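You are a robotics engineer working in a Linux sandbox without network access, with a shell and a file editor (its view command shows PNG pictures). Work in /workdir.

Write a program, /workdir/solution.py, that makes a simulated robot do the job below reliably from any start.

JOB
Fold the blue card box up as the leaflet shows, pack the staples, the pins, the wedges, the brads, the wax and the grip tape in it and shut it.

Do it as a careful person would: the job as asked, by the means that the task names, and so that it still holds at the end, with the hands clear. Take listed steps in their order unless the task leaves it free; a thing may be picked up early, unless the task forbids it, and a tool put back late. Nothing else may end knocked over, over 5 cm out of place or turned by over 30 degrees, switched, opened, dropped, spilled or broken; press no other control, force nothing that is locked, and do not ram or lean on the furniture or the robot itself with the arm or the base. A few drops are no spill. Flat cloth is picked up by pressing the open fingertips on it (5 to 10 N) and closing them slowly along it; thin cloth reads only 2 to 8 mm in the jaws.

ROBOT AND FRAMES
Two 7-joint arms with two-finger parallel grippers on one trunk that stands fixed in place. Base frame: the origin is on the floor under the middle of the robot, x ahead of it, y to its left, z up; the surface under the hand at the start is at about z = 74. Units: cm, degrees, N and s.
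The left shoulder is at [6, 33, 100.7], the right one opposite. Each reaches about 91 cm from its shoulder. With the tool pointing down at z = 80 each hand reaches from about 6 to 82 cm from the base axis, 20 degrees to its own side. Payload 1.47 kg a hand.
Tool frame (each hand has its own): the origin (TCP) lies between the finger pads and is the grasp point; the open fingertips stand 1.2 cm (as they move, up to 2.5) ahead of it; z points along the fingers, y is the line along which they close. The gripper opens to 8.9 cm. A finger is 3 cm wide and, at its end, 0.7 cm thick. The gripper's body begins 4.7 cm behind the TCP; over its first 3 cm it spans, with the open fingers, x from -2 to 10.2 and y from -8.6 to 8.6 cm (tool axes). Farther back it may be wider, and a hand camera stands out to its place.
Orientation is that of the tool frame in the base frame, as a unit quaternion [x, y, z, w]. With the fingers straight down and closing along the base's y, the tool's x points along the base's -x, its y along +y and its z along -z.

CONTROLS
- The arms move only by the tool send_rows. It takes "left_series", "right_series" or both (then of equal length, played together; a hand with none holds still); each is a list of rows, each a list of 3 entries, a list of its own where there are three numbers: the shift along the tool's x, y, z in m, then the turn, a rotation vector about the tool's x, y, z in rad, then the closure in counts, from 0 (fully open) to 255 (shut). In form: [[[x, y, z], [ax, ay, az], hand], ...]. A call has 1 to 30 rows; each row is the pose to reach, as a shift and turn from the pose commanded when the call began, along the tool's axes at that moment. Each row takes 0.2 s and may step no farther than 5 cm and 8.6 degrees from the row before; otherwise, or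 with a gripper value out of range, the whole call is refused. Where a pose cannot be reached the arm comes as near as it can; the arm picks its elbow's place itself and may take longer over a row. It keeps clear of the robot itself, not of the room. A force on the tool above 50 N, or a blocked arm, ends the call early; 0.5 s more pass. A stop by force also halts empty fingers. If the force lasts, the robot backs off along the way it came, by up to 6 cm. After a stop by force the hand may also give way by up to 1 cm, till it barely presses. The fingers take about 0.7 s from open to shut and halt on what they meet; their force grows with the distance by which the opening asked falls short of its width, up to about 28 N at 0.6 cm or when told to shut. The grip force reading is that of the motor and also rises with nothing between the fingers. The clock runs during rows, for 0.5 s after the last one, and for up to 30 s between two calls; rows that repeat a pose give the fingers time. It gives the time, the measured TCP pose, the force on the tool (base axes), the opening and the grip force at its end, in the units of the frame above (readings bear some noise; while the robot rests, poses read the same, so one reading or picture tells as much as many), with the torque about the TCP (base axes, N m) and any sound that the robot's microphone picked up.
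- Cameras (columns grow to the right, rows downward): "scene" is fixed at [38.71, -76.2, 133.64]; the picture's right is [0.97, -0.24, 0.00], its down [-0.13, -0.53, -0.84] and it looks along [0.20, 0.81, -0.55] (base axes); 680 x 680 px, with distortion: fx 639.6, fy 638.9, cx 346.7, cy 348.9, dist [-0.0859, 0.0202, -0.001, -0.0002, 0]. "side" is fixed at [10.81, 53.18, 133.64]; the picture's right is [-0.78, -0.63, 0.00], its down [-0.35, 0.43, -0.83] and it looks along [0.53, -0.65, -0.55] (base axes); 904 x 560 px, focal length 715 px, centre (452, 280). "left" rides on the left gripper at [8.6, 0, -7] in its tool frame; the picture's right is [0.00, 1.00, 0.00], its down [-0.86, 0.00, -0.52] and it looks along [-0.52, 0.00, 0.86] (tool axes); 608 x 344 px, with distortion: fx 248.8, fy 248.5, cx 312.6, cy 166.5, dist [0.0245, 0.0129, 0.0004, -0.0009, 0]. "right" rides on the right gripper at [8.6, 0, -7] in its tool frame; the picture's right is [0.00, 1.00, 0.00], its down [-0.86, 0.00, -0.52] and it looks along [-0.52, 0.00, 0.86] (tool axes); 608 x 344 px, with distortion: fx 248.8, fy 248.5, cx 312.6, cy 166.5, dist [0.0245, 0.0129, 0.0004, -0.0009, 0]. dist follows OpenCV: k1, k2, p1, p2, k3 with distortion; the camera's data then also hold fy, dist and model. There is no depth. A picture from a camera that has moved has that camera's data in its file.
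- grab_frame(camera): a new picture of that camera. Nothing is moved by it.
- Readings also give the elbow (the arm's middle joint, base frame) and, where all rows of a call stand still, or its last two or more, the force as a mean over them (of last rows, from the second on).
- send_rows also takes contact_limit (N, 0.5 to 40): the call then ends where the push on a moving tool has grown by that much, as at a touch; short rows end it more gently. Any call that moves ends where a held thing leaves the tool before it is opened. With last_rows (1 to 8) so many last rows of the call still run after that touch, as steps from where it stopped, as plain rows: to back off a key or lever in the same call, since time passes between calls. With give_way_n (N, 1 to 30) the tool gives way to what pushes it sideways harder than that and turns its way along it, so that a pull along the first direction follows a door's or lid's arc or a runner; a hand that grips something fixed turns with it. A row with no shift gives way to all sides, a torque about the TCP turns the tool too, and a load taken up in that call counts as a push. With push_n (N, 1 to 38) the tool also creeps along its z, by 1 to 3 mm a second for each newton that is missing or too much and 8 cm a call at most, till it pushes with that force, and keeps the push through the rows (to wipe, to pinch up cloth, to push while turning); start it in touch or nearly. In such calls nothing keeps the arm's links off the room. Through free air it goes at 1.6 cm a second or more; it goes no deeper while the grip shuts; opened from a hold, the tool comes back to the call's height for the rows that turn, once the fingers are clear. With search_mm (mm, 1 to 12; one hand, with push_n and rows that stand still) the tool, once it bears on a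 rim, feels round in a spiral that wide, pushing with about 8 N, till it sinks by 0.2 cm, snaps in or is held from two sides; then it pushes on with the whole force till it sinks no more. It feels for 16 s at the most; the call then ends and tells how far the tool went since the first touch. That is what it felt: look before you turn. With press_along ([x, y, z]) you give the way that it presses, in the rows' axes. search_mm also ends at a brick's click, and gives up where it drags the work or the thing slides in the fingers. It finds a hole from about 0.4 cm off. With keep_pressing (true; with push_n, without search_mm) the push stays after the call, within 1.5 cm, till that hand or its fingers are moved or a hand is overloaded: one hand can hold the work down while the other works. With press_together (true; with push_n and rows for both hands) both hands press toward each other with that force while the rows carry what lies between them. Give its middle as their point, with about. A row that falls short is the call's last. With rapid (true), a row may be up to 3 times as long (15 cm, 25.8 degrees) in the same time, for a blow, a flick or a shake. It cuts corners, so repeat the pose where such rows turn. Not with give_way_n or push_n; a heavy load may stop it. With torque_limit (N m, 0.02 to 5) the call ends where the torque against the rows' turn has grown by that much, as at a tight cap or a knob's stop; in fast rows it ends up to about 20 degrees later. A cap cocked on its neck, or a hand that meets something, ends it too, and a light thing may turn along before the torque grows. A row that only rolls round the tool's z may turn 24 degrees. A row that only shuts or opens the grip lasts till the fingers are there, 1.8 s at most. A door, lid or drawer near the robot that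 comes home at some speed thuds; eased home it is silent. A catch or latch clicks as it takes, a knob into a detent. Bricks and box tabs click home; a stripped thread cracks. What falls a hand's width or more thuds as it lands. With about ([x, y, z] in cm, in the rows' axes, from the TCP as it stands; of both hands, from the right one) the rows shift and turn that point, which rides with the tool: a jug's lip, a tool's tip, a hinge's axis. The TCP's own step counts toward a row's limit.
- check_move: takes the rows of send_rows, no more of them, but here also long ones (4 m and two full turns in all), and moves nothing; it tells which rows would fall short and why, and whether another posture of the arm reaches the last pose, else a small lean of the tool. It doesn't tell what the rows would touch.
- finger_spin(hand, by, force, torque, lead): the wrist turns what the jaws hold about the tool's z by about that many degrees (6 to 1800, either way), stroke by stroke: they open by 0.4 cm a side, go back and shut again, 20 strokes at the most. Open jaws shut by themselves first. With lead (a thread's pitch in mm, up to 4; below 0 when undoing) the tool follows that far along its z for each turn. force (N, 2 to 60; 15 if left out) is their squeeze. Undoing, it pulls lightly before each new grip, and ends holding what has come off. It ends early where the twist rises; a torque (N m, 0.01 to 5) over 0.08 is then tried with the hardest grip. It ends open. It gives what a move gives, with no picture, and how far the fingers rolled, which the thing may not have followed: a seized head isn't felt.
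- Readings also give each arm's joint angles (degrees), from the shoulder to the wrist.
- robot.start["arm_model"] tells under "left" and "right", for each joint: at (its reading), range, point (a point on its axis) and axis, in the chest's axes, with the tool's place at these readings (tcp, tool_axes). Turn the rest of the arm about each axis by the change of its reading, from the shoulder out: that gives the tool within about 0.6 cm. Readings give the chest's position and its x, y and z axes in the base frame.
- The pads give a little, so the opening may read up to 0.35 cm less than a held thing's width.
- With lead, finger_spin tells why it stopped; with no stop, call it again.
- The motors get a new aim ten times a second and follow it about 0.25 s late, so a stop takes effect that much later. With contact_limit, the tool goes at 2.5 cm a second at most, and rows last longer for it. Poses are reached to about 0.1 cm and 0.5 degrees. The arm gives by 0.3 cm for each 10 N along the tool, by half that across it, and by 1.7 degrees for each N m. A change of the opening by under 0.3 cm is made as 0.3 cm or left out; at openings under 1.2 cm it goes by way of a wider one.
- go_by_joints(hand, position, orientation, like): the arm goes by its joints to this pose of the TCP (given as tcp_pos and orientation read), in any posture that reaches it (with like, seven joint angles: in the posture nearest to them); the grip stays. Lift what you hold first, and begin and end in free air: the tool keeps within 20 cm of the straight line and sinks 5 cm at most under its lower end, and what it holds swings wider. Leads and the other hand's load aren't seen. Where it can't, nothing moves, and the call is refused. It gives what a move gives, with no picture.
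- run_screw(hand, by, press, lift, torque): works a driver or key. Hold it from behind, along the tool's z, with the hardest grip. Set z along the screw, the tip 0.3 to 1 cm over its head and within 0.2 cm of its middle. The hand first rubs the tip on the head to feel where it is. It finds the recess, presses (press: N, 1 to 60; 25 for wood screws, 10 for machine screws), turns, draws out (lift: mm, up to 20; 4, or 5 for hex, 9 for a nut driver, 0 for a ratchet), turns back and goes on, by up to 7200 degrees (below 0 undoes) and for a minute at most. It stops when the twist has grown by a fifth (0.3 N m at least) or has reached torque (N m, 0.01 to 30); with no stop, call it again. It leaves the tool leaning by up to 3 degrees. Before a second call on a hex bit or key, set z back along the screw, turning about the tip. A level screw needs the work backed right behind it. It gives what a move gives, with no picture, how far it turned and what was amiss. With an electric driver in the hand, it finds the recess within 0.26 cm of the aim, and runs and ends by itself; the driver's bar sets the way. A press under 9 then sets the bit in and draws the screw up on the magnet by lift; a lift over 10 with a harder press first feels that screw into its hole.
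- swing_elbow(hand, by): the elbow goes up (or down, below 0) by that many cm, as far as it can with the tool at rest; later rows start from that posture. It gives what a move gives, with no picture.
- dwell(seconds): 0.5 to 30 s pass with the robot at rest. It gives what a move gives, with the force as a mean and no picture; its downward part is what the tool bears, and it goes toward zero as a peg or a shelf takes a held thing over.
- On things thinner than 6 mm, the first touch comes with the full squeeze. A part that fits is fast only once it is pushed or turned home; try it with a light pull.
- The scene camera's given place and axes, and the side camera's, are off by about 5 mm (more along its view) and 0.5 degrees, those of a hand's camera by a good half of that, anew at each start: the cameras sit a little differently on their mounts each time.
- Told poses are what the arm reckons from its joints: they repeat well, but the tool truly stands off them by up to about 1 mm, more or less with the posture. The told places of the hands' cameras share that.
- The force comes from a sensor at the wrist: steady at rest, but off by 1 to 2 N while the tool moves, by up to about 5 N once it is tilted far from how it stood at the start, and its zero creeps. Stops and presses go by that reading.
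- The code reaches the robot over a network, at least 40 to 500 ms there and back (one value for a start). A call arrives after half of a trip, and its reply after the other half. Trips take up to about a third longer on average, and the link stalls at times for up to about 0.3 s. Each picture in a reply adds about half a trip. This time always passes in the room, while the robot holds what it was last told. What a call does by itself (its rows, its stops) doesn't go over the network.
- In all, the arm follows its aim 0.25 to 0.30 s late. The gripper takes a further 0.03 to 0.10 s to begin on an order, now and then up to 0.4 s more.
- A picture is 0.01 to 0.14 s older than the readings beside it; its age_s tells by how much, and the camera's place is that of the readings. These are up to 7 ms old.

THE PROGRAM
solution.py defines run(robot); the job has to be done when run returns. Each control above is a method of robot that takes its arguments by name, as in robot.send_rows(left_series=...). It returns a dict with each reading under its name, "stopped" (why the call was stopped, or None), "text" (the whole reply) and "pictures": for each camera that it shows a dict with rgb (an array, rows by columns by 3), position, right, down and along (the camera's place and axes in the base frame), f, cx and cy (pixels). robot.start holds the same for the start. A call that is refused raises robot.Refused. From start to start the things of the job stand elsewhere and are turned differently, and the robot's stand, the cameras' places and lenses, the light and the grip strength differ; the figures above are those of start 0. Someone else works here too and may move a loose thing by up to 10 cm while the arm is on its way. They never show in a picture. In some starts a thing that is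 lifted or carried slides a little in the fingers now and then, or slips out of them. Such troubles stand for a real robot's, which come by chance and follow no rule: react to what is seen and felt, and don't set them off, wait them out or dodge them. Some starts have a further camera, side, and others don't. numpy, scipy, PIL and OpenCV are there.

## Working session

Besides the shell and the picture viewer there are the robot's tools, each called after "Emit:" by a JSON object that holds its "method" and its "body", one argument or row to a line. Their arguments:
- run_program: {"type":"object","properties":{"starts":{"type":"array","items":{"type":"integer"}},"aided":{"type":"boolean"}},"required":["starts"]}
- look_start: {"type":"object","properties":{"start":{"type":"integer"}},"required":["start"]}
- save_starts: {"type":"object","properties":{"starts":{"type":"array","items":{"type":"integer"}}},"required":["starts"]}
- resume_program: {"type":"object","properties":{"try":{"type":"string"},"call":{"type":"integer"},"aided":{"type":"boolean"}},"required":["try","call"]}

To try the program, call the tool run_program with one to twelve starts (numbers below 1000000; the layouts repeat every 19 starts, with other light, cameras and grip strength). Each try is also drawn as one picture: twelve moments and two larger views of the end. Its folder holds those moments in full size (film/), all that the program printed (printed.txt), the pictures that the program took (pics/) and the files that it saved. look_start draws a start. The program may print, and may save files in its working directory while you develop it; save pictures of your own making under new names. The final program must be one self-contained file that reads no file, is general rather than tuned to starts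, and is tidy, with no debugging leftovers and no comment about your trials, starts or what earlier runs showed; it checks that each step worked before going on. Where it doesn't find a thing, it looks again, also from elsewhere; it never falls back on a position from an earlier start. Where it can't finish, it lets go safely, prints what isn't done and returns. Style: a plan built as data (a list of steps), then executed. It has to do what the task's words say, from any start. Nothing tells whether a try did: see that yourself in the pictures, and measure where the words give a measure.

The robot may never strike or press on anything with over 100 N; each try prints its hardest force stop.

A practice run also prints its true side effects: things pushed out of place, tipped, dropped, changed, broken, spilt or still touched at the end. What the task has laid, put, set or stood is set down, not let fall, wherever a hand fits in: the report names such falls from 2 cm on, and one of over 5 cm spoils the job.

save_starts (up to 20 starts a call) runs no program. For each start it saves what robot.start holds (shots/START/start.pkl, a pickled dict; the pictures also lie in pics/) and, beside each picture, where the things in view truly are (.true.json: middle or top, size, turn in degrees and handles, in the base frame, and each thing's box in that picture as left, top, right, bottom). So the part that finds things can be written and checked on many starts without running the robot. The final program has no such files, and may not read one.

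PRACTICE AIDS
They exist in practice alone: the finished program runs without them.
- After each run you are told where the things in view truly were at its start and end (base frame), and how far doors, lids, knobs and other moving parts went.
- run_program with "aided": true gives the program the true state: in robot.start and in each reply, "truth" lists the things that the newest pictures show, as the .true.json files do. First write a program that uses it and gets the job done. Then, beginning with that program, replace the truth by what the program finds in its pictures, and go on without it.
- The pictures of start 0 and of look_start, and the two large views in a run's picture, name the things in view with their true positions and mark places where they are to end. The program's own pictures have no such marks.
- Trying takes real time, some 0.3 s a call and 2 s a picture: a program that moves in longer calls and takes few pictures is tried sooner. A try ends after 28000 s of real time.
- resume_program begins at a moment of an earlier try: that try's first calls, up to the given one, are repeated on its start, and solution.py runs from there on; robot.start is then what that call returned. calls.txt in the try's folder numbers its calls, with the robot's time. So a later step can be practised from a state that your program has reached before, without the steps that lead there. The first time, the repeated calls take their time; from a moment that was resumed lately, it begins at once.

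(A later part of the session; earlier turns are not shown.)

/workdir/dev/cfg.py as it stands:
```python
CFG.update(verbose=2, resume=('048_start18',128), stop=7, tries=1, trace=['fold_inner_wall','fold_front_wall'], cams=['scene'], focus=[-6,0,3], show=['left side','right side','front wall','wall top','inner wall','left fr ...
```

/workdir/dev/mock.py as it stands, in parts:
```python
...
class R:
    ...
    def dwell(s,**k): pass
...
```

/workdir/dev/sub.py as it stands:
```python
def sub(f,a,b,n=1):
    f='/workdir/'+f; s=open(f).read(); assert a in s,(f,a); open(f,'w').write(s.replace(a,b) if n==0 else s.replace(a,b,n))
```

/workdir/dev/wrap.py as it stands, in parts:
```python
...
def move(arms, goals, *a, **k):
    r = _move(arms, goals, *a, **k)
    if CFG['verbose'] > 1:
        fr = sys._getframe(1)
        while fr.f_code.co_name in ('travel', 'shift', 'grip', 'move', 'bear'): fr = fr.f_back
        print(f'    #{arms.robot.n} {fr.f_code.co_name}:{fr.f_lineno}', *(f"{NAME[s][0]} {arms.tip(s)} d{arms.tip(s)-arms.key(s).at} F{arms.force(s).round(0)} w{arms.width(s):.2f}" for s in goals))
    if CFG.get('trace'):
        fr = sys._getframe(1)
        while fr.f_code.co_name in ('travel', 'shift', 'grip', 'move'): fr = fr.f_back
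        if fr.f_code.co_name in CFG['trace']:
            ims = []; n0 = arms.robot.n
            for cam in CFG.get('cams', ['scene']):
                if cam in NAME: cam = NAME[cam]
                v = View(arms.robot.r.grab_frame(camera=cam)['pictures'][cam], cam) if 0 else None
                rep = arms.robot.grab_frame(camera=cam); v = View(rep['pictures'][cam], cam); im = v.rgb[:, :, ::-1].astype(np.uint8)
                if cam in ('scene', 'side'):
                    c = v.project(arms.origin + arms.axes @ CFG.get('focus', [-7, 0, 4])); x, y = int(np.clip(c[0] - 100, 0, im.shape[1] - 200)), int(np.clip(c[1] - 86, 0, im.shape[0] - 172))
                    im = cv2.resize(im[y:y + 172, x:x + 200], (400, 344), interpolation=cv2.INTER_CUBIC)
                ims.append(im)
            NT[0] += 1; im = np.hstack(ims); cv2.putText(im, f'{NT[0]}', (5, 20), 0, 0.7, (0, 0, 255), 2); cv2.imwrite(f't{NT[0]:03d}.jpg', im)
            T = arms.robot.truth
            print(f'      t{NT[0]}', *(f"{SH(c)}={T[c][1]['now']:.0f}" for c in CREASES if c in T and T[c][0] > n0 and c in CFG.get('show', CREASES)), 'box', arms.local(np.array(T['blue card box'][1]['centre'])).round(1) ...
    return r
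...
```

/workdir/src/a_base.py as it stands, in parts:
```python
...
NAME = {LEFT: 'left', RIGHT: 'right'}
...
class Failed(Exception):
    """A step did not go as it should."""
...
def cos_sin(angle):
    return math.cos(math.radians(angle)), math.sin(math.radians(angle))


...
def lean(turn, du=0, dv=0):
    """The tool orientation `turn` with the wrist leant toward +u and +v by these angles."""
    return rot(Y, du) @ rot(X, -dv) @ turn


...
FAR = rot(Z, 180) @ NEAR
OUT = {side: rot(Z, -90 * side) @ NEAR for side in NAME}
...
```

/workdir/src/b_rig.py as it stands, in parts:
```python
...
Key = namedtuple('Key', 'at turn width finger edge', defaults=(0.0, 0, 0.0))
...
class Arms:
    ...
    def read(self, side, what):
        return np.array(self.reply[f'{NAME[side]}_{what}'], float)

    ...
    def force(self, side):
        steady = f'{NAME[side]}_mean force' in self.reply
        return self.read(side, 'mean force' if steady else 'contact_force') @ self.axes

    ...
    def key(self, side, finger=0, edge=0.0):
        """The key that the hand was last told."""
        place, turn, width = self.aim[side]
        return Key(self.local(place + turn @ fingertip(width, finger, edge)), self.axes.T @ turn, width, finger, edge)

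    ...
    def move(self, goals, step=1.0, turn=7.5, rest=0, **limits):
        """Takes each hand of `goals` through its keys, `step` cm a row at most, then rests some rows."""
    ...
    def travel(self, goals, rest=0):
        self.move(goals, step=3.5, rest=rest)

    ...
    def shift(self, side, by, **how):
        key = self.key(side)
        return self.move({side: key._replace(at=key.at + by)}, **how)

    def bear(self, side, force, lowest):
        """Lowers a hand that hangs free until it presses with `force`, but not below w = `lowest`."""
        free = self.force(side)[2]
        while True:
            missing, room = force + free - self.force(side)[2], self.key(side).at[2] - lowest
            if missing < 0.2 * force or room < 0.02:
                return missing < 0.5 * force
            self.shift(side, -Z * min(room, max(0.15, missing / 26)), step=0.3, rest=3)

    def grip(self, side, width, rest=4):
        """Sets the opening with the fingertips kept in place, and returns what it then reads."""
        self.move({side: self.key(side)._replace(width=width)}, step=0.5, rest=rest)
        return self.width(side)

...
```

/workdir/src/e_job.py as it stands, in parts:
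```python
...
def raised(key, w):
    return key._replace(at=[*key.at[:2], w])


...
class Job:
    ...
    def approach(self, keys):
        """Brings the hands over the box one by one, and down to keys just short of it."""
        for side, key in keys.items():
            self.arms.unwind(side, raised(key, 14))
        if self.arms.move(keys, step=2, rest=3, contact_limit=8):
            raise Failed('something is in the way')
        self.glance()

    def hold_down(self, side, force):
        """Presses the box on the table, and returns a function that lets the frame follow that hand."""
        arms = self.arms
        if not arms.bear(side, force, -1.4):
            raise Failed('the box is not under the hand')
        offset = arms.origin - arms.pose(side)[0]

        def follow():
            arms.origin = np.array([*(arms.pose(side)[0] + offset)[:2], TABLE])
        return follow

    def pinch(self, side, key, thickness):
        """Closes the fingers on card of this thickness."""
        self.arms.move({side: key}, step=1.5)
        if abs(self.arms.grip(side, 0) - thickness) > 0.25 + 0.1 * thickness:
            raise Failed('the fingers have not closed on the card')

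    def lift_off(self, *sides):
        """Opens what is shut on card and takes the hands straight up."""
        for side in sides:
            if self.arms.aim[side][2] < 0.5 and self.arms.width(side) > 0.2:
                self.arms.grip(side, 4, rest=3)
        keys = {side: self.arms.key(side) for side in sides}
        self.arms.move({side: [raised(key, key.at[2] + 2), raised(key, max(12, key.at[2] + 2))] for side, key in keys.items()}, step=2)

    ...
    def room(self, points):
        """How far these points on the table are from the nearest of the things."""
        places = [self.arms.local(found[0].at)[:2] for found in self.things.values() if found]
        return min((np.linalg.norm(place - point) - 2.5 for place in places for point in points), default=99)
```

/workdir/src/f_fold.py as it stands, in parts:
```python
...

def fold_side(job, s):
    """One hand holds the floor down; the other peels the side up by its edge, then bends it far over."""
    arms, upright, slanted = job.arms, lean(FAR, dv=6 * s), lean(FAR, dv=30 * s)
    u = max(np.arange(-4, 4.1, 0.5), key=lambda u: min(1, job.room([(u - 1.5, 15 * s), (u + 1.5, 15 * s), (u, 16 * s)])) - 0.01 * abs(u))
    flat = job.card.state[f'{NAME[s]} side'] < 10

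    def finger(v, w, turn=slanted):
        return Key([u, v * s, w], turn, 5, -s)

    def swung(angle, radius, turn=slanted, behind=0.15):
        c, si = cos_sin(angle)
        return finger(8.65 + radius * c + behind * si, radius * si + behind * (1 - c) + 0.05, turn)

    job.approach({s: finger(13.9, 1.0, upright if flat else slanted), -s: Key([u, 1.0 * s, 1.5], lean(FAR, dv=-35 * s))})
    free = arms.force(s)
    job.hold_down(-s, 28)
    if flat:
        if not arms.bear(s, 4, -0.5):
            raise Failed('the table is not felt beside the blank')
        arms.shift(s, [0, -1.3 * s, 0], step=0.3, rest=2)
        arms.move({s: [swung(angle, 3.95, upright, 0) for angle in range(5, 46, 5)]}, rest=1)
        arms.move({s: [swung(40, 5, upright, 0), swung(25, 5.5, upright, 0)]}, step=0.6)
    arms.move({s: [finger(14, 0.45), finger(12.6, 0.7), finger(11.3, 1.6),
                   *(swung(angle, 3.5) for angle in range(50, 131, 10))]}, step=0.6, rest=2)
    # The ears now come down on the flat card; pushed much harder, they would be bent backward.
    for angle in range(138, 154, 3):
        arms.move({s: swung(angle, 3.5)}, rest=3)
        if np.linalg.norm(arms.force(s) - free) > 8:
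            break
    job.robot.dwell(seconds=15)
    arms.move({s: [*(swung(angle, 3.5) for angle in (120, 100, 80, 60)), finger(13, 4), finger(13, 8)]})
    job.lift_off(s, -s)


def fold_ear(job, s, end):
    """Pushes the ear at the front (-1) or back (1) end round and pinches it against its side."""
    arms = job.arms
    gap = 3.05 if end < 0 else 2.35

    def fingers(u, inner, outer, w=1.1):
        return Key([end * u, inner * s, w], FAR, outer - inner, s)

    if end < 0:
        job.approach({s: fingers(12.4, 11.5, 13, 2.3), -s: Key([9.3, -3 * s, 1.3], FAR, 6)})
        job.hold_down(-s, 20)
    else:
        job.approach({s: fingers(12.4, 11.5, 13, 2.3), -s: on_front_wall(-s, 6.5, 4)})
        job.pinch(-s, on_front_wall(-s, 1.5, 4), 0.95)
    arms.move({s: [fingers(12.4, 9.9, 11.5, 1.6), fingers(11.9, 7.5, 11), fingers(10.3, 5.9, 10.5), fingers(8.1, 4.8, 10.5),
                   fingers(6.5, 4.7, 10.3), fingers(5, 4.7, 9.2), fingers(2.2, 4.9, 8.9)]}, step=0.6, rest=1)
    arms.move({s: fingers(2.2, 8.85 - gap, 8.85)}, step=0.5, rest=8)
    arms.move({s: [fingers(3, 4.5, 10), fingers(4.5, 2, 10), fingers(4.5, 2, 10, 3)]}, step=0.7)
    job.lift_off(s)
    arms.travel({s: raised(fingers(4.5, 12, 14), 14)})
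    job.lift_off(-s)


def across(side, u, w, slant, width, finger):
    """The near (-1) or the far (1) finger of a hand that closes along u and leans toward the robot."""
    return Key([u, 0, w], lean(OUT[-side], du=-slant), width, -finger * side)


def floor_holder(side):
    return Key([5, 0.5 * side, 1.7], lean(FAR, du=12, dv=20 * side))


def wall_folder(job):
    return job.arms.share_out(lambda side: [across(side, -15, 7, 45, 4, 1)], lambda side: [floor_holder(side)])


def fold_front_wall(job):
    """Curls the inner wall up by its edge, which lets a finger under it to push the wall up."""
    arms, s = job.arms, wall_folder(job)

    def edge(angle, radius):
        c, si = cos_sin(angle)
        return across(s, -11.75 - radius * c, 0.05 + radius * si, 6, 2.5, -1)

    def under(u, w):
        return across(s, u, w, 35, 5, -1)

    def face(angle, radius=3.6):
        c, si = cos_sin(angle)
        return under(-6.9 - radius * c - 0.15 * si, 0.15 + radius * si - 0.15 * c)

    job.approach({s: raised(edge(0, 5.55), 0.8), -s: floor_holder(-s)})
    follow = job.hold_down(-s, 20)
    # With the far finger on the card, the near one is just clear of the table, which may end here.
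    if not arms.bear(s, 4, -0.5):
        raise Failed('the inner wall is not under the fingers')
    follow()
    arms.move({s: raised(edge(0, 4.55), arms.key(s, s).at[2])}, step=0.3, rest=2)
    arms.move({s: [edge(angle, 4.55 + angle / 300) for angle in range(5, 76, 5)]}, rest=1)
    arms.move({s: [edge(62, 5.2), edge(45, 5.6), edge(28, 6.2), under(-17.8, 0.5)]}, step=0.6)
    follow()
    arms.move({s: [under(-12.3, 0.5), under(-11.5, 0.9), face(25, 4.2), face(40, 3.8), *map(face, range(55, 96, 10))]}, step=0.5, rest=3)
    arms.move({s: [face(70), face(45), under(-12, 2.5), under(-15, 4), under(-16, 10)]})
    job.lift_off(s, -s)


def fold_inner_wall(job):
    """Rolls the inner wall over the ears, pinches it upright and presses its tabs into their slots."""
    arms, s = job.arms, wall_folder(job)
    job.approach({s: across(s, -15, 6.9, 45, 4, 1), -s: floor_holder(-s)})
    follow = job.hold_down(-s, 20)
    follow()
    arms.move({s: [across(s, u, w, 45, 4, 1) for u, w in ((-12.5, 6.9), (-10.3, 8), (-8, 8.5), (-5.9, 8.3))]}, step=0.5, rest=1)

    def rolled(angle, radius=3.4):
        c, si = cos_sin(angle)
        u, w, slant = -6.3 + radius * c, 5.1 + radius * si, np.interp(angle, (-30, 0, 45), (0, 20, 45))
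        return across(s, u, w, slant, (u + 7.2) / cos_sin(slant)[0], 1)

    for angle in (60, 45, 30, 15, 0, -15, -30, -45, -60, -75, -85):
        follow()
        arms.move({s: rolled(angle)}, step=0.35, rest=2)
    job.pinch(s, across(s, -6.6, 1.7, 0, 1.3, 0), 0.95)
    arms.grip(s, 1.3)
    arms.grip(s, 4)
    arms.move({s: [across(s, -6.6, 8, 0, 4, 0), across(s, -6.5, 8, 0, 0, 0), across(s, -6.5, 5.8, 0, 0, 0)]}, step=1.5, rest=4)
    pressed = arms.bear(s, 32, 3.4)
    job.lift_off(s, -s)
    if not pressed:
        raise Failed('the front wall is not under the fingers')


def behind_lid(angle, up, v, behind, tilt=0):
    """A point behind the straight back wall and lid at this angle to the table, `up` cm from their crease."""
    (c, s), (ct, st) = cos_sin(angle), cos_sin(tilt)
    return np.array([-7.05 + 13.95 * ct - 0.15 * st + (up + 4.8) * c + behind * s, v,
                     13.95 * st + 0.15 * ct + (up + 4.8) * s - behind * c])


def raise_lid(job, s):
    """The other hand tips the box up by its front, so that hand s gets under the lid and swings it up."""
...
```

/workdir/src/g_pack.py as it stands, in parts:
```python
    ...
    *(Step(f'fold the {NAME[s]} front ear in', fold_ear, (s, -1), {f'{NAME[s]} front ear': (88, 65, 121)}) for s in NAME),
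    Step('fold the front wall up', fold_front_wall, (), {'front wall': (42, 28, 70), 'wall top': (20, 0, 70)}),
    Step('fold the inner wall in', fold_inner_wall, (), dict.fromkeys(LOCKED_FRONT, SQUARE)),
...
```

View /tmp/m.png

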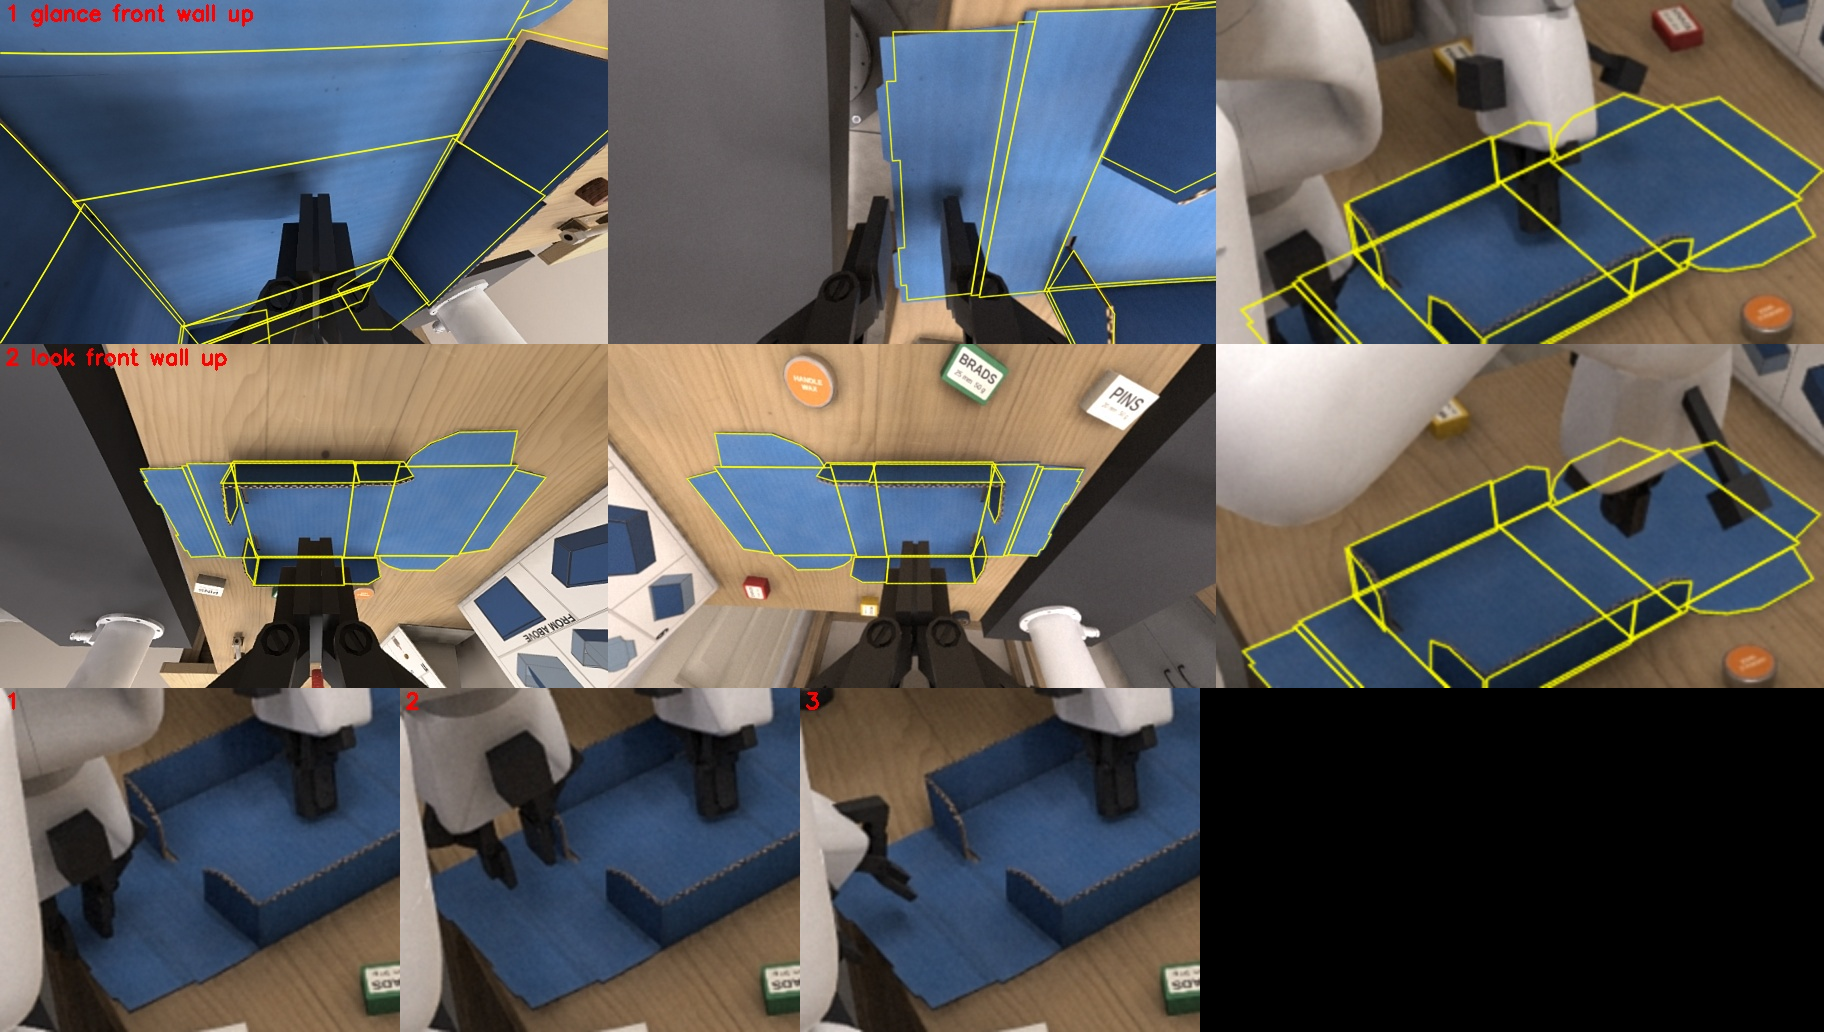

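```bash
cd /workdir && cat > /tmp/e.py <<'EOF'
exec(open('/workdir/dev/sub.py').read())
import re
s=open('src/b_rig.py').read()
a=s.index('    def bear('); b=s.index('    def grip(')
s=s[:a]+'''    def press(self, side, force, reach, way=-Z):
        """Moves a hand that way, `reach` cm at most, until it pushes with `force`.  Tells whether it does."""
        free = self.force(side)
        while True:
            missing = force - (free - self.force(side)) @ way
            if missing < 0.15 * force or reach < 0.02:
                return missing < 0.5 * force
            by = min(reach, max(0.15, missing / 26))
            self.shift(side, by * way, step=0.3, rest=3)
            reach -= by

'''+s[b:]
open('src/b_rig.py','w').write(s)
sub('src/e_job.py', "arms.bear(side, force, -1.4)", "arms.press(side, force, 3.2)")
sub('src/e_job.py', '''    def pinch(self''', '''    def peel(self, side, way, edge, angle, follow):
        """Lifts a flat flap by friction: a fingertip pushes that way against its edge and swings up with it.

        `edge` gives the finger's key for an angle and a distance from the crease.
        """
        arms, free = self.arms, self.arms.force(side)
        if not arms.press(side, 4, 1.15):
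            # The table ends here, so the finger keeps level with it by itself.
            arms.shift(side, 0.38 * Z, rest=2)
        if not arms.press(side, 16, 2.6, way):
            raise Failed('the edge of the card is not felt')
        follow()
        crease = edge(0, 0)
        radius = (crease.at - arms.key(side, crease.finger).at) @ way
        arms.move({side: [edge(turned, radius + turned / 300) for turned in range(5, angle + 1, 5)]}, rest=2)
        if np.linalg.norm(arms.force(side) - free) < 4:
            raise Failed('the card has slipped off the finger')

    def pinch(self''')
s=open('src/f_fold.py').read()
a=s.index('def fold_side('); b=s.index('def fold_ear(')
s=s[:a]+'''def fold_side(job, s):
    """One hand holds the floor down; the other peels the side up by its edge, then bends it far over."""
    arms, upright, slanted = job.arms, lean(FAR, dv=6 * s), lean(FAR, dv=30 * s)
    u = max(np.arange(-4, 4.1, 0.5), key=lambda u: min(1, job.room([(u - 1.5, 15 * s), (u + 1.5, 15 * s), (u, 16 * s)])) - 0.01 * abs(u))
    flat = job.card.state[f'{NAME[s]} side'] < 10

    def finger(v, w, turn=slanted):
        return Key([u, v * s, w], turn, 5, -s)

    def edge(angle, radius):
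        c, si = cos_sin(angle)
        return finger(8.65 + radius * c, 0.05 + radius * si, upright)

    def face(angle):
        c, si = cos_sin(angle)
        return finger(8.65 + 3.5 * c + 0.15 * si, 0.2 + 3.5 * si - 0.15 * c)

    job.approach({s: finger(13.9, 0.8, upright if flat else slanted), -s: Key([u, s, 1.5], lean(FAR, dv=-35 * s))})
    free = arms.force(s)
    follow = job.hold_down(-s, 28)
    if flat:
        job.peel(s, -s * Y, edge, 45, follow)
        arms.move({s: [edge(40, 5), edge(25, 5.5)]}, step=0.6, rest=1)
        follow()
    job.push(s, [finger(14, 0.45), finger(12.6, 0.7), finger(11.3, 1.6), *map(face, range(50, 136, 5))])
    # The ears now come down on the flat card; pushed much harder, they would be bent backward.
    for angle in range(138, 154, 3):
        arms.move({s: face(angle)}, rest=3)
        if np.linalg.norm(arms.force(s) - free) > 8:
            break
    job.robot.dwell(seconds=15)
    arms.move({s: [*map(face, (120, 100, 80, 60)), finger(13, 4), finger(13, 8)]})
    job.lift_off(s, -s)


'''+s[b:]
a=s.index('    job.approach({s: raised(edge(0, 5.55)'); b=s.index('    arms.move({s: [face(70), face(45)')
s=s[:a]+'''    job.approach({s: raised(edge(0, 5.7), 0.8), -s: floor_holder(-s)})
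    follow = job.hold_down(-s, 28)
    job.peel(s, X, edge, 75, follow)
    arms.move({s: [edge(62, 5.2), edge(45, 5.6), edge(28, 6.2), under(-17.8, 0.5)]}, step=0.6, rest=1)
    follow()
    job.push(s, [under(-12.3, 0.5), under(-11.5, 0.9), face(25, 4.2), face(40, 3.8), *map(face, range(55, 96, 10))])
'''+s[b:]
s=s.replace("0.05 + radius * si, 6, 2.5, -1)", "0.05 + radius * si, 6, 7, -1)").replace("arms.bear(s, 32, 3.4)", "arms.press(s, 32, 2.4)")
open('src/f_fold.py','w').write(s)
sub('src/e_job.py', '''    def pinch(self''', '''    def push(self, side, keys):
        """Bends card along these keys, which should not take much force."""
        if self.arms.move({side: keys}, step=0.5, rest=3, contact_limit=18):
            raise Failed('the card does not give')

    def pinch(self''')
EOF
python3 /tmp/e.py; sed -i "s/'grip', 'move', 'bear')/'grip', 'move', 'press')/; s/('travel', 'shift', 'grip', 'move'): fr/('travel', 'shift', 'grip', 'move', 'push'): fr/" dev/wrap.py; grep -n "bear(" src/*.py dev/mock.py; dev/b "verbose=2, resume=('048_start18',128), stop=7, tries=1, trace=['fold_inner_wall','fold_front_wall','peel'], cams=['scene'], focus=[-6,0,3], show=['left side','right side','front wall','wall top','inner wall','left front ear','right front ear']"
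```

```text
(no output)
```

Emit:
{"method": "resume_program", "body": {
  "try": "048_start18",
  "call": 128,
  "aided": true
}}

```text
start 18: the program ran to its end; ended at 401 s after 97 calls; force stops 0; side effects: none; picture: runs/050_start18/film.png
truly, at the start (base frame, cm): blue card box middle [35.9, 5.8, 74.1], turned -81.0 degrees; staples middle [65.2, 27.6, 74.9], turned -96.0 degrees; blue card box inside top [36.1, 5.9, 74.3], turned -81.0 degrees; pins middle [24.7, -12.1, 74.9], turned 166.0 degrees; wedges middle [45.4, 32.0, 74.9], turned 92.0 degrees; brads middle [38.1, -12.4, 74.9], turned 160.0 degrees; wax middle [51.5, -9.4, 74.9], turned -179.0 degrees; grip tape middle [25.8, 34.4, 74.9], turned 151.0 degrees; blue card box right side middle [37.7, -5.1, 74.1], turned to 0.0 degrees (shut 90.0, open 0.0); blue card box right back ear middle [46.8, -3.5, 74.1], turned to 0.0 degrees (shut 90.0, open 0.0); blue card box left back ear middle [43.2, 18.3, 74.1], turned to 0.0 degrees (shut 90.0, open 0.0); blue card box right front ear middle [28.3, -6.6, 74.1], turned to -0.0 degrees (shut 90.0, open 0.0); blue card box left side middle [34.1, 16.8, 74.1], turned to 0.0 degrees (shut 90.0, open 0.0); blue card box back wall middle [45.1, 7.4, 74.1], turned to -0.0 degrees (shut 90.0, open 0.0); blue card box left lid wing middle [52.4, 18.7, 74.1], turned to 0.0 degrees (shut 90.0, open 0.0); blue card box front wall middle [26.7, 4.3, 74.1], turned to -0.0 degrees (shut 90.0, open 0.0)
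truly, at the end (base frame, cm): blue card box middle [36.9, 6.1, 74.1], turned -80.0 degrees; staples middle [65.2, 27.6, 74.9], turned -96.0 degrees; blue card box inside top [37.1, 6.1, 74.3], turned -80.0 degrees; pins middle [24.7, -12.1, 74.9], turned 166.0 degrees; wedges middle [45.4, 32.0, 74.9], turned 92.0 degrees; brads middle [38.1, -12.4, 74.9], turned 160.0 degrees; wax middle [51.5, -9.4, 74.9], turned -179.0 degrees; grip tape middle [25.8, 34.4, 74.9], turned 151.0 degrees; blue card box right side middle [38.4, -2.6, 76.6], turned to 84.7 degrees (shut 90.0, open 0.0); blue card box left side middle [35.4, 14.9, 76.6], turned to 84.3 degrees (shut 90.0, open 0.0); blue card box right back ear middle [47.5, -1.1, 76.5], turned to -0.5 degrees (shut 90.0, open 0.0); blue card box left back ear middle [44.5, 16.5, 76.5], turned to -0.4 degrees (shut 90.0, open 0.0); blue card box right front ear middle [31.1, -0.9, 76.8], turned to 83.9 degrees (shut 90.0, open 0.0); blue card box left front ear middle [29.1, 10.9, 76.8], turned to 84.0 degrees (shut 90.0, open 0.0); blue card box inner wall middle [29.1, 4.8, 79.8], turned to 72.0 degrees (shut 90.0, open 0.0); blue card box wall top middle [27.1, 4.4, 78.3], turned to 26.7 degrees (shut 90.0, open 0.0)
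truly, parts that move: blue card box right side turns from 90 (shut) to 0 (open) degrees: 0 at the start, 0 to 90.3 on the way, 84.7 at the end; blue card box right back ear turns from 90 (shut) to 0 (open) degrees: 0 at the start, -0.6 to 0 on the way, -0.5 at the end; blue card box left back ear turns from 90 (shut) to 0 (open) degrees: 0 at the start, -0.5 to 0 on the way, -0.4 at the end; blue card box right front ear turns from 90 (shut) to 0 (open) degrees: -0 at the start, -0 to 91.6 on the way, 83.9 at the end; blue card box left side turns from 90 (shut) to 0 (open) degrees: 0 at the start, 0 to 84.3 on the way, 84.3 at the end; blue card box back wall turns from 90 (shut) to 0 (open) degrees: -0 at the start, -0 to 1.8 on the way, 0.1 at the end; blue card box left lid wing turns from 90 (shut) to 0 (open) degrees: 0 at the start, 0 to 0.1 on the way, 0.1 at the end; blue card box front wall turns from 90 (shut) to 0 (open) degrees: -0 at the start, -0.1 to 90.7 on the way, 51.9 at the end
 1.  3.] w4.29
      t12 fw=91 wt=14 iw=95 lfe=92 rs=82 rfe=92 box [0.  0.  0.1] 0
    #196 fold_inner_wall:865 l [-5.16 -0.03  3.66] d[ 0.12 -0.03  0.26] F[0. 2. 6.] w3.77
      t13 fw=91 wt=14 iw=106 lfe=91 rs=82 rfe=91 box [0.  0.  0.1] 0
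    #198 fold_inner_wall:865 l [-5.32 -0.04  3.2 ] d[ 0.23 -0.04  0.51] F[ 0.  4. 12.] w3.48
      t14 fw=90 wt=16 iw=111 lfe=90 rs=83 rfe=90 box [0.  0.  0.1] 0
    #200 fold_inner_wall:865 l [-5.55 -0.06  2.79] d[ 0.35 -0.06  0.63] F[ 2.  4. 13.] w3.07
      t15 fw=90 wt=21 iw=116 lfe=90 rs=84 rfe=90 box [0.  0.  0.1] 0
    #202 fold_inner_wall:865 l [-5.92 -0.08  2.23] d[ 0.39 -0.08  0.41] F[ 5.  3. 10.] w2.33
      t16 fw=90 wt=34 iw=119 lfe=90 rs=86 rfe=90 box [0.  0.  0.1] 0
    #204 fold_inner_wall:865 l [-6.32 -0.06  1.88] d[ 0.28 -0.06  0.17] F[ 6. -0.  3.] w1.52
      t17 fw=90 wt=45 iw=123 lfe=90 rs=87 rfe=90 box [0.  0.  0.1] 0
    #206 pinch:673 l [-6.34 -0.05  1.87] d[ 0.26 -0.05  0.17] F[ 5. -1.  2.] w1.48
    #207 pinch:674 l [-6.59 -0.07  1.72] d[ 0.01 -0.07  0.02] F[ 1. -1.  2.] w0.93
    #208 fold_inner_wall:867 l [-6.5   0.02  1.66] d[ 0.1   0.02 -0.04] F[ 3. -0. -0.] w1.41
      t18 fw=90 wt=52 iw=121 lfe=90 rs=88 rfe=90 box [0.  0.  0.1] 0
    #210 fold_inner_wall:868 l [-6.66  0.07  1.7 ] d[-0.06  0.07  0.  ] F[1. 1. 2.] w4.03
      t19 fw=89 wt=43 iw=111 lfe=90 rs=88 rfe=90 box [0.  0.  0.1] 0
    #212 fold_inner_wall:869 l [-6.57  0.03  5.8 ] d[-0.07  0.03  0.  ] F[0. 1. 1.] w0.00
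      t20 fw=52 wt=29 iw=83 lfe=84 rs=85 rfe=84 box [0.  0.  0.1] 0
    #214 fold_inner_wall:870 l [-6.3  -0.03  5.03] d[ 0.2  -0.03  0.46] F[ 2.  4. 10.] w0.00
    #215 fold_inner_wall:870 l [-6.27 -0.05  4.99] d[ 0.23 -0.05  1.28] F[-3. 12. 30.] w0.00
    #216 lift_off:683 l [-6.55  0.01 11.97] d[-0.05  0.01 -0.03] F[0. 0. 0.] w0.00 r [ 4.87 -0.61 11.97] d[ 0.01 -0.02 -0.03] F[ 0. -0. -0.] w0.00
    #218 look:586 l [ 3.02 13.94 16.99] d[ 0.02 -0.06 -0.01] F[-0.  1.  0.] w0.00 r [  3.01 -13.97  16.98] d[ 0.01  0.03 -0.02] F[ 0. -0. -0.] w0.00
  [221 t=398 v4] inner wall in: q=0.84 err(0.1,0.1,-1) fw=48 wt=39/27 iw=60/72 ls=85/84 lfe=41/84 rs=83/85 rfe=45/84
Trouble in "fold the inner wall in": the left front ear is at 41 degrees
    #222 look:586 l [ 2.96 14.04 17.  ] d[-0.04  0.04 -0.  ] F[-0.  1.  0.] w0.00 r [  3.03 -14.04  16.98] d[ 0.03 -0.04 -0.02] F[ 0. -0. -0.] w0.00
  [225 t=400 v5] inner wall in: q=0.87 err(0.1,0.1,-1) fw=51 wt=31/27 iw=67/72 ls=85/84 lfe=57/84 rs=82/85 rfe=45/84
calls 225 sim 400 real 179
```

```bash
cd /workdir && grep -E "^      t|^  \[|fold_inner|fold_front|heard|Troub|pinch|peel|push" runs/050*/printed.txt | cut -c1-130 | head -36
```

```text
    #138 peel:654 r [-14.06  -0.     1.05] d[-0.09 -0.    0.04] F[ 0.  0. -0.] w6.99
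    #139 peel:654 r [-13.95   0.03   0.87] d[0.02 0.03 0.02] F[0. 0. 0.] w6.99
    #140 peel:654 r [-14.     0.04   0.67] d[-0.03  0.04 -0.03] F[0. 0. 0.] w6.99
    #141 peel:654 r [-14.    -0.02   0.5 ] d[-0.03 -0.02 -0.04] F[0. 0. 0.] w6.99
    #142 peel:654 r [-14.02  -0.02   0.4 ] d[-0.05 -0.02  0.02] F[0. 0. 0.] w6.99
    #143 peel:654 r [-14.05  -0.     0.21] d[-0.08 -0.   -0.02] F[0. 0. 0.] w6.99
    #144 peel:654 r [-14.03  -0.05   0.04] d[-0.06 -0.05 -0.04] F[ 0. -0.  0.] w6.99
    #145 peel:654 r [-14.04  -0.05   0.04] d[-0.07 -0.05  0.03] F[0. 0. 0.] w6.99
    #146 peel:656 r [-14.05   0.03   0.39] d[-0.09  0.03 -0.  ] F[ 0. -0.  0.] w6.99
      t1 fw=0 wt=-0 iw=-0 ls=84 lfe=84 rfe=84 box [ 0.1 -0.2  0.1] 0
    #148 peel:657 r [-13.43   0.04   0.4 ] d[-0.07  0.04  0.01] F[ 0.  0. -0.] w6.99
    #149 peel:657 r [-13.19  -0.02   0.37] d[-0.45 -0.02 -0.03] F[-6. -0.  1.] w7.10
    #150 peel:657 r [-12.93  -0.03   0.41] d[-0.56 -0.03  0.02] F[-9. -1.  1.] w7.22
    #151 peel:657 r [-12.81  -0.02   0.37] d[-0.71 -0.02 -0.02] F[-10.  -0.   1.] w7.22
    #152 peel:657 r [-12.71  -0.02   0.37] d[-0.82 -0.02 -0.02] F[-12.  -1.   2.] w7.29
    #153 peel:657 r [-12.57  -0.03   0.38] d[-0.84 -0.03 -0.02] F[-13.  -0.   2.] w7.29
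    #154 peel:657 r [-12.54  -0.03   0.35] d[-0.95 -0.03 -0.04] F[-14.  -1.   3.] w7.33
    #155 peel:662 r [-9.57  0.03  4.92] d[-0.18  0.03  0.33] F[-4. -4.  8.] w7.18
      t2 fw=-0 wt=11 iw=69 ls=84 lfe=84 rfe=84 box [ 0.1 -0.2  0.1] 0
    #157 fold_front_wall:843 r [-15.8    0.05   1.96] d[-0.04  0.05  0.03] F[ 0.  1. -0.] w5.00
      t3 fw=0 wt=2 iw=33 ls=84 rs=84 box [ 0.  -0.2  0.1] 0
    #160 push:668 r [-4.97  0.06  5.13] d[-0.28  0.06 -0.05] F[-5.  0. -0.] w5.22
      t4 fw=86 wt=1 iw=28 ls=82 lfe=89 rfe=89 box [ 0.  -0.2  0.3] 2
    #164 fold_front_wall:846 r [-13.9    0.    11.45] d[0.05 0.   0.02] F[ 0.  0. -0.] w5.00
      t5 wt=1 iw=28 ls=82 rs=83 box [-0.1 -0.2  0.1] 0
  [171 t=328 v2] front wall up: q=0.71 err(0.2,0.1,-0) fw=44 wt=22 iw=0/28 ls=83/82 lfe=81/84 rs=79/83 rfe=85/84
    #182 fold_inner_wall:856 l [-7.34 -0.02  6.95] d[-0.03 -0.02  0.06] F[-2. -0.  1.] w4.00
      t6 fw=79 wt=6 iw=42 lfe=88 rs=82 rfe=88 box [0.1 0.1 0.1] 0
    #184 fold_inner_wall:865 l [-5.96  0.01  6.76] d[-0.06  0.01  0.01] F[-2. -0.  2.] w3.66
      t7 fw=86 wt=6 iw=46 lfe=89 rs=82 rfe=89 box [0.1 0.1 0.1] 0
    #186 fold_inner_wall:865 l [-5.57 -0.03  5.88] d[-0.03 -0.03  0.03] F[-1. -0.  3.] w4.66
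      t8 fw=86 wt=9 iw=55 lfe=89 rs=82 rfe=89 box [0.1 0.  0.1] 0
    #188 fold_inner_wall:865 l [-5.29  0.    5.41] d[-0.01  0.    0.04] F[-1. -1.  3.] w4.74
      t9 fw=89 wt=11 iw=62 lfe=89 rs=82 rfe=89 box [0.1 0.  0.1] 0
    #190 fold_inner_wall:865 l [-5.14 -0.    4.95] d[-0.03 -0.    0.1 ] F[-0.  0.  4.] w4.74
      t10 fw=90 wt=13 iw=70 lfe=91 rs=82 rfe=91 box [0.1 0.  0.1] 0
```

```bash
cd /workdir && cat > /tmp/e.py <<'EOF'
exec(open('/workdir/dev/sub.py').read())
s=open('src/f_fold.py').read()
a=s.index('def fold_inner_wall('); b=s.index('def behind_lid(')
s=s[:a]+'''def fold_inner_wall(job):
    """Rolls the inner wall over the ears and holds it upright while the other hand presses its tabs home."""
    arms, s = job.arms, wall_folder(job)

    def finger(u, w, slant=45, width=5.4):
        return across(s, u, w, slant, width, 1, 4.6)

    def rolled(angle):
        """The far finger is on the inner wall at this angle to the table, and the near one backs the front wall."""
        (c, si), slant = cos_sin(angle), np.interp(angle, (-85, -55, 0, 45), (0, 18, 25, 45))
        return finger(-6.3 + 3.4 * c, 5.1 + 3.4 * si, slant, (0.9 + 3.4 * c) / cos_sin(slant)[0])

    def presser(u, v, w):
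        return Key([u, -v * s, w], lean(OUT[-s], dv=-35 * s), 0, 0, 1.5)

    job.approach({s: finger(-15, 6.3), -s: floor_holder(-s)})
    follow = job.hold_down(-s, 20)
    for keys in ([finger(-11, 6.3), finger(-8, 6.8), finger(-5.8, 7.3)], *([rolled(a)] for a in (45, 30, 15, 0, -15, -30, -45, -60, -75, -85))):
        follow()
        arms.move({s: keys}, step=0.4, rest=2)
    job.pinch(s, across(s, -6.6, 1.7, 0, 1.2, 0, 4.6), 0.95)
    job.lift_off(-s)
    arms.travel({-s: [presser(2, 8, 11), presser(-6.45, 8, 9), presser(-6.45, 7.2, 6)]}, rest=3)
    arms.grip(s, 1.25)
    pressed = arms.press(-s, 36, 3)
    arms.move({-s: presser(-6.45, 7.2, 6)}, step=0.5)
    arms.grip(s, 4)
    arms.travel({-s: presser(-4, 14, 14)})
    job.lift_off(s)
    if not pressed:
        raise Failed('the front wall is not under the fingers')


'''+s[b:]
s=s.replace('''def across(side, u, w, slant, width, finger):''','''def across(side, u, w, slant, width, finger, out=0):''').replace("return Key([u, 0, w], lean(OUT[-side], du=-slant)", "return Key([u, out * side, w], lean(OUT[-side], du=-slant)")
open('src/f_fold.py','w').write(s)
sub('src/g_pack.py', "{'front wall': (42, 28, 70), 'wall top': (20, 0, 70)}", "{'front wall': (42, 28, 70), 'wall top': (10, -20, 90), 'inner wall': (15, -20, 121)}")
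EOF
python3 /tmp/e.py; dev/b "verbose=2, resume=('050_start18',171), stop=7, tries=1, trace=['fold_inner_wall'], cams=['scene'], focus=[-6,0,5], show=['left side','right side','front wall','wall top','inner wall','left front ear','right front ear']"
```

```text
(no output)
```

Emit:
{"method": "resume_program", "body": {
  "try": "050_start18",
  "call": 171,
  "aided": true
}}

```text
start 18: the program ran to its end; ended at 405 s after 57 calls; force stops 0; side effects: none; picture: runs/051_start18/film.png
truly, at the start (base frame, cm): blue card box middle [35.9, 5.8, 74.1], turned -81.0 degrees; staples middle [65.2, 27.6, 74.9], turned -96.0 degrees; blue card box inside top [36.1, 5.9, 74.3], turned -81.0 degrees; pins middle [24.7, -12.1, 74.9], turned 166.0 degrees; wedges middle [45.4, 32.0, 74.9], turned 92.0 degrees; brads middle [38.1, -12.4, 74.9], turned 160.0 degrees; wax middle [51.5, -9.4, 74.9], turned -179.0 degrees; grip tape middle [25.8, 34.4, 74.9], turned 151.0 degrees; blue card box right side middle [37.7, -5.1, 74.1], turned to 0.0 degrees (shut 90.0, open 0.0); blue card box right back ear middle [46.8, -3.5, 74.1], turned to 0.0 degrees (shut 90.0, open 0.0); blue card box left back ear middle [43.2, 18.3, 74.1], turned to 0.0 degrees (shut 90.0, open 0.0); blue card box right front ear middle [28.3, -6.6, 74.1], turned to -0.0 degrees (shut 90.0, open 0.0); blue card box left side middle [34.1, 16.8, 74.1], turned to 0.0 degrees (shut 90.0, open 0.0); blue card box back wall middle [45.1, 7.4, 74.1], turned to -0.0 degrees (shut 90.0, open 0.0); blue card box left lid wing middle [52.4, 18.7, 74.1], turned to 0.0 degrees (shut 90.0, open 0.0); blue card box front wall middle [26.7, 4.3, 74.1], turned to -0.0 degrees (shut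 90.0, open 0.0)
truly, at the end (base frame, cm): blue card box middle [36.9, 6.3, 74.2], turned -80.0 degrees; staples middle [65.2, 27.6, 74.9], turned -96.0 degrees; blue card box inside top [37.0, 6.3, 74.3], turned -80.0 degrees; pins middle [24.7, -12.1, 74.9], turned 166.0 degrees; wedges middle [45.4, 32.0, 74.9], turned 92.0 degrees; brads middle [38.1, -12.4, 74.9], turned 160.0 degrees; wax middle [51.5, -9.4, 74.9], turned -179.0 degrees; grip tape middle [25.8, 34.4, 74.9], turned 151.0 degrees; blue card box right side middle [38.4, -2.4, 76.6], turned to 84.7 degrees (shut 90.0, open 0.0); blue card box left side middle [35.4, 15.1, 76.6], turned to 84.4 degrees (shut 90.0, open 0.0); blue card box right back ear middle [47.5, -0.9, 76.5], turned to -0.5 degrees (shut 90.0, open 0.0); blue card box left back ear middle [44.5, 16.6, 76.5], turned to -0.4 degrees (shut 90.0, open 0.0); blue card box right front ear middle [31.1, -0.7, 76.8], turned to 84.0 degrees (shut 90.0, open 0.0); blue card box left front ear middle [29.1, 11.1, 76.8], turned to 84.1 degrees (shut 90.0, open 0.0); blue card box inner wall middle [29.4, 5.1, 79.4], turned to 71.9 degrees (shut 90.0, open 0.0); blue card box wall top middle [27.2, 4.7, 78.3], turned to 37.5 degrees (shut 90.0, open 0.0)
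truly, parts that move: blue card box right side turns from 90 (shut) to 0 (open) degrees: 0 at the start, 0 to 88.3 on the way, 84.7 at the end; blue card box right back ear turns from 90 (shut) to 0 (open) degrees: 0 at the start, -0.6 to 0 on the way, -0.5 at the end; blue card box left back ear turns from 90 (shut) to 0 (open) degrees: 0 at the start, -0.5 to 0 on the way, -0.4 at the end; blue card box right front ear turns from 90 (shut) to 0 (open) degrees: -0 at the start, -0 to 90.1 on the way, 84 at the end; blue card box left side turns from 90 (shut) to 0 (open) degrees: 0 at the start, 0 to 88.3 on the way, 84.4 at the end; blue card box back wall turns from 90 (shut) to 0 (open) degrees: -0 at the start, -0 to 1.8 on the way, 0.2 at the end; blue card box left lid wing turns from 90 (shut) to 0 (open) degrees: 0 at the start, 0 to 0.1 on the way, 0.1 at the end; blue card box front wall turns from 90 (shut) to 0 (open) degrees: -0 at the start, -0.1 to 90.7 on the way, 52.3 at the end
ox [0.  0.  0.1] 0
    #198 fold_inner_wall:869 l [-5.51  4.5   2.29] d[ 0.39 -0.1   0.48] F[ 7.  4. 11.] w3.18
      t9 fw=89 wt=22 iw=115 ls=84 lfe=90 rs=84 box [0.  0.  0.1] 0
    #200 fold_inner_wall:869 l [-6.01  4.46  2.03] d[ 0.3  -0.14  0.31] F[5. 1. 5.] w2.33
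      t10 fw=90 wt=36 iw=118 ls=86 lfe=90 rs=86 box [-0.1  0.   0.1] 0
    #202 fold_inner_wall:869 l [-6.36  4.46  1.82] d[ 0.24 -0.14  0.11] F[ 4. -1.  1.] w1.52
      t11 fw=90 wt=45 iw=123 ls=87 lfe=90 rs=87 box [-0.   0.   0.1] 0
    #204 pinch:673 l [-6.39  4.48  1.81] d[ 0.21 -0.12  0.11] F[ 3. -2. -0.] w1.48
    #205 pinch:674 l [-6.62  4.53  1.72] d[-0.02 -0.07  0.02] F[-2. -2.  3.] w0.93
    #206 lift_off:683 r [ 4.88 -0.61 12.04] d[-0.04  0.    0.04] F[ 0. -0. -0.] w0.00
    #207 fold_inner_wall:872 r [-6.52 -5.97  6.88] d[-0.07  0.01  0.02] F[ 0. -0. -1.] w0.00
      t12 fw=90 wt=59 iw=120 ls=88 lfe=90 rs=88 rfe=90 box [0.  0.1 0.2] 0
    #209 fold_inner_wall:873 l [-6.57  4.58  1.7 ] d[ 0.03 -0.02  0.  ] F[-0.  1. -0.] w1.37
      t13 fw=90 wt=50 iw=121 ls=88 lfe=90 rs=88 rfe=90 box [-0.2  0.1  0.2] 0
    #211 fold_inner_wall:874 r [-6.35 -5.96  6.11] d[0.1  0.01 0.63] F[-4. -3. 15.] w0.00
    #212 fold_inner_wall:874 r [-6.28 -5.99  6.06] d[ 0.17 -0.02  1.37] F[-10.  -6.  34.] w0.00
    #213 fold_inner_wall:875 r [-6.48 -6.01  6.81] d[-0.03 -0.03 -0.05] F[ 0. -0. -0.] w0.00
      t14 fw=90 wt=65 iw=108 ls=88 lfe=90 rs=88 rfe=90 box [-0.1  0.1  0.1] 0
    #215 fold_inner_wall:876 l [-6.58  4.63  1.71] d[0.02 0.03 0.01] F[1. 1. 2.] w4.03
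      t15 fw=87 wt=50 iw=97 ls=88 lfe=89 rs=88 rfe=89 box [-0.6  0.1  0.1] 0
    #217 fold_inner_wall:877 r [ -4.   -12.87  14.91] d[-0.   -0.1   0.05] F[ 0. -0. -1.] w0.00
      t16 fw=87 wt=50 iw=96 ls=88 lfe=89 rs=88 rfe=89 box [-0.7  0.1  0.1] 0
    #219 lift_off:683 l [-6.58  4.65 12.02] d[0.02 0.05 0.02] F[-0.  1.  0.] w4.00
    #221 look:586 l [ 3.03 14.01 17.03] d[0.03 0.01 0.03] F[-0.  1.  0.] w0.00 r [  3.01 -14.01  17.04] d[ 0.01 -0.01  0.04] F[ 0. -0. -0.] w0.00
  [224 t=402 v2] inner wall in: q=0.83 err(0.1,0.1,-1) fw=46 wt=52/38 iw=58/72 ls=85/84 lfe=40/84 rs=81/85 rfe=42/84
Trouble in "fold the inner wall in": the left front ear is at 40 degrees
    #225 look:586 l [ 2.96 14.02 17.04] d[-0.04  0.02  0.04] F[-0.  1.  0.] w0.00 r [  2.98 -13.92  17.01] d[-0.02  0.08  0.01] F[ 0. -0. -0.] w0.00
  [228 t=405 v3] inner wall in: q=0.86 err(0.1,0.1,-1) fw=47 wt=51/38 iw=59/72 ls=85/84 lfe=54/84 rs=82/85 rfe=47/84
calls 228 sim 405 real 99
```

```bash
cd /workdir && grep -E "^      t|^  \[|fold_inner|fold_front|heard|Troub|pinch|peel|push" runs/051*/printed.txt | cut -c1-130 | head -24
```

```text
    #182 fold_inner_wall:869 l [-7.74  4.59  5.47] d[-0.03 -0.01  0.08] F[-2.  0.  1.] w5.40
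      t1 fw=88 wt=4 iw=38 lfe=89 rs=82 box [0.1 0.1 0.2] 0
    #184 fold_inner_wall:869 l [-5.61  4.6   5.88] d[-0.06  0.    0.03] F[-2. -0.  2.] w4.66
      t2 fw=91 wt=8 iw=48 ls=82 lfe=91 rs=82 box [-0.   0.1  0.1] 0
    #186 fold_inner_wall:869 l [-5.27  4.57  5.44] d[ 0.   -0.03  0.16] F[-2. -0.  3.] w5.00
      t3 fw=91 wt=11 iw=58 ls=82 lfe=91 rs=82 box [-0.   0.   0.1] 0
    #188 fold_inner_wall:869 l [-5.22  4.55  4.77] d[-0.11 -0.05  0.08] F[-1.  0.  4.] w5.00
      t4 fw=91 wt=13 iw=69 ls=82 lfe=92 rs=82 box [-0.   0.   0.1] 0
    #190 fold_inner_wall:869 l [-5.13  4.53  4.28] d[-0.08 -0.07  0.18] F[-1.  0.  4.] w4.77
      t5 fw=91 wt=14 iw=81 ls=82 lfe=92 rs=82 box [0.1 0.  0.1] 0
    #192 fold_inner_wall:869 l [-5.1   4.55  3.43] d[ 0.   -0.05  0.11] F[-1.  0.  4.] w4.48
      t6 fw=91 wt=14 iw=96 ls=82 lfe=92 rs=82 box [0.  0.  0.1] 0
    #194 fold_inner_wall:869 l [-5.21  4.55  2.95] d[ 0.07 -0.05  0.3 ] F[0. 2. 7.] w4.22
      t7 fw=91 wt=14 iw=105 ls=82 lfe=91 rs=82 box [0.  0.  0.1] 0
    #196 fold_inner_wall:869 l [-5.34  4.53  2.6 ] d[ 0.21 -0.07  0.48] F[ 1.  4. 12.] w3.63
      t8 fw=89 wt=17 iw=110 ls=83 lfe=90 rs=83 box [0.  0.  0.1] 0
    #198 fold_inner_wall:869 l [-5.51  4.5   2.29] d[ 0.39 -0.1   0.48] F[ 7.  4. 11.] w3.18
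      t9 fw=89 wt=22 iw=115 ls=84 lfe=90 rs=84 box [0.  0.  0.1] 0
    #200 fold_inner_wall:869 l [-6.01  4.46  2.03] d[ 0.3  -0.14  0.31] F[5. 1. 5.] w2.33
      t10 fw=90 wt=36 iw=118 ls=86 lfe=90 rs=86 box [-0.1  0.   0.1] 0
    #202 fold_inner_wall:869 l [-6.36  4.46  1.82] d[ 0.24 -0.14  0.11] F[ 4. -1.  1.] w1.52
      t11 fw=90 wt=45 iw=123 ls=87 lfe=90 rs=87 box [-0.   0.   0.1] 0
    #204 pinch:673 l [-6.39  4.48  1.81] d[ 0.21 -0.12  0.11] F[ 3. -2. -0.] w1.48
    #205 pinch:674 l [-6.62  4.53  1.72] d[-0.02 -0.07  0.02] F[-2. -2.  3.] w0.93
```

```bash
cd /workdir && cat > /tmp/e.py <<'EOF'
exec(open('/workdir/dev/sub.py').read())
sub('src/f_fold.py', '''    arms.grip(s, 1.25)
    pressed = arms.press(-s, 36, 3)
''', '''    pressed = arms.press(-s, 20, 3)
    arms.press(-s, 12, 3)
    for _ in range(3):
        arms.shift(s, -0.4 * Z, rest=3)
    arms.press(-s, 10, 3)
    arms.grip(s, 1.25)
    arms.grip(s, 0)
''')
sub('src/f_fold.py', "*([rolled(a)] for a in (45, 30, 15, 0, -15, -30, -45, -60, -75, -85)))", "[*map(rolled, (45, 30, 15, 0))], [*map(rolled, (-15, -30, -45))], [*map(rolled, (-60, -75, -85))])")
EOF
python3 /tmp/e.py; sed -i "s/('travel', 'shift', 'grip', 'move', 'push'): fr/('travel', 'shift', 'grip', 'move', 'push', 'press'): fr/; s/for s in goals))/for s in (NAME if CFG.get('both') else goals)))/" dev/wrap.py; dev/b "verbose=2, both=1, resume=('050_start18',171), stop=7, tries=1, trace=['fold_inner_wall'], cams=['scene'], focus=[-6,0,5], show=['left side','right side','front wall','wall top','inner wall','left front ear','right front ear']"
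```

```text
(no output)
```

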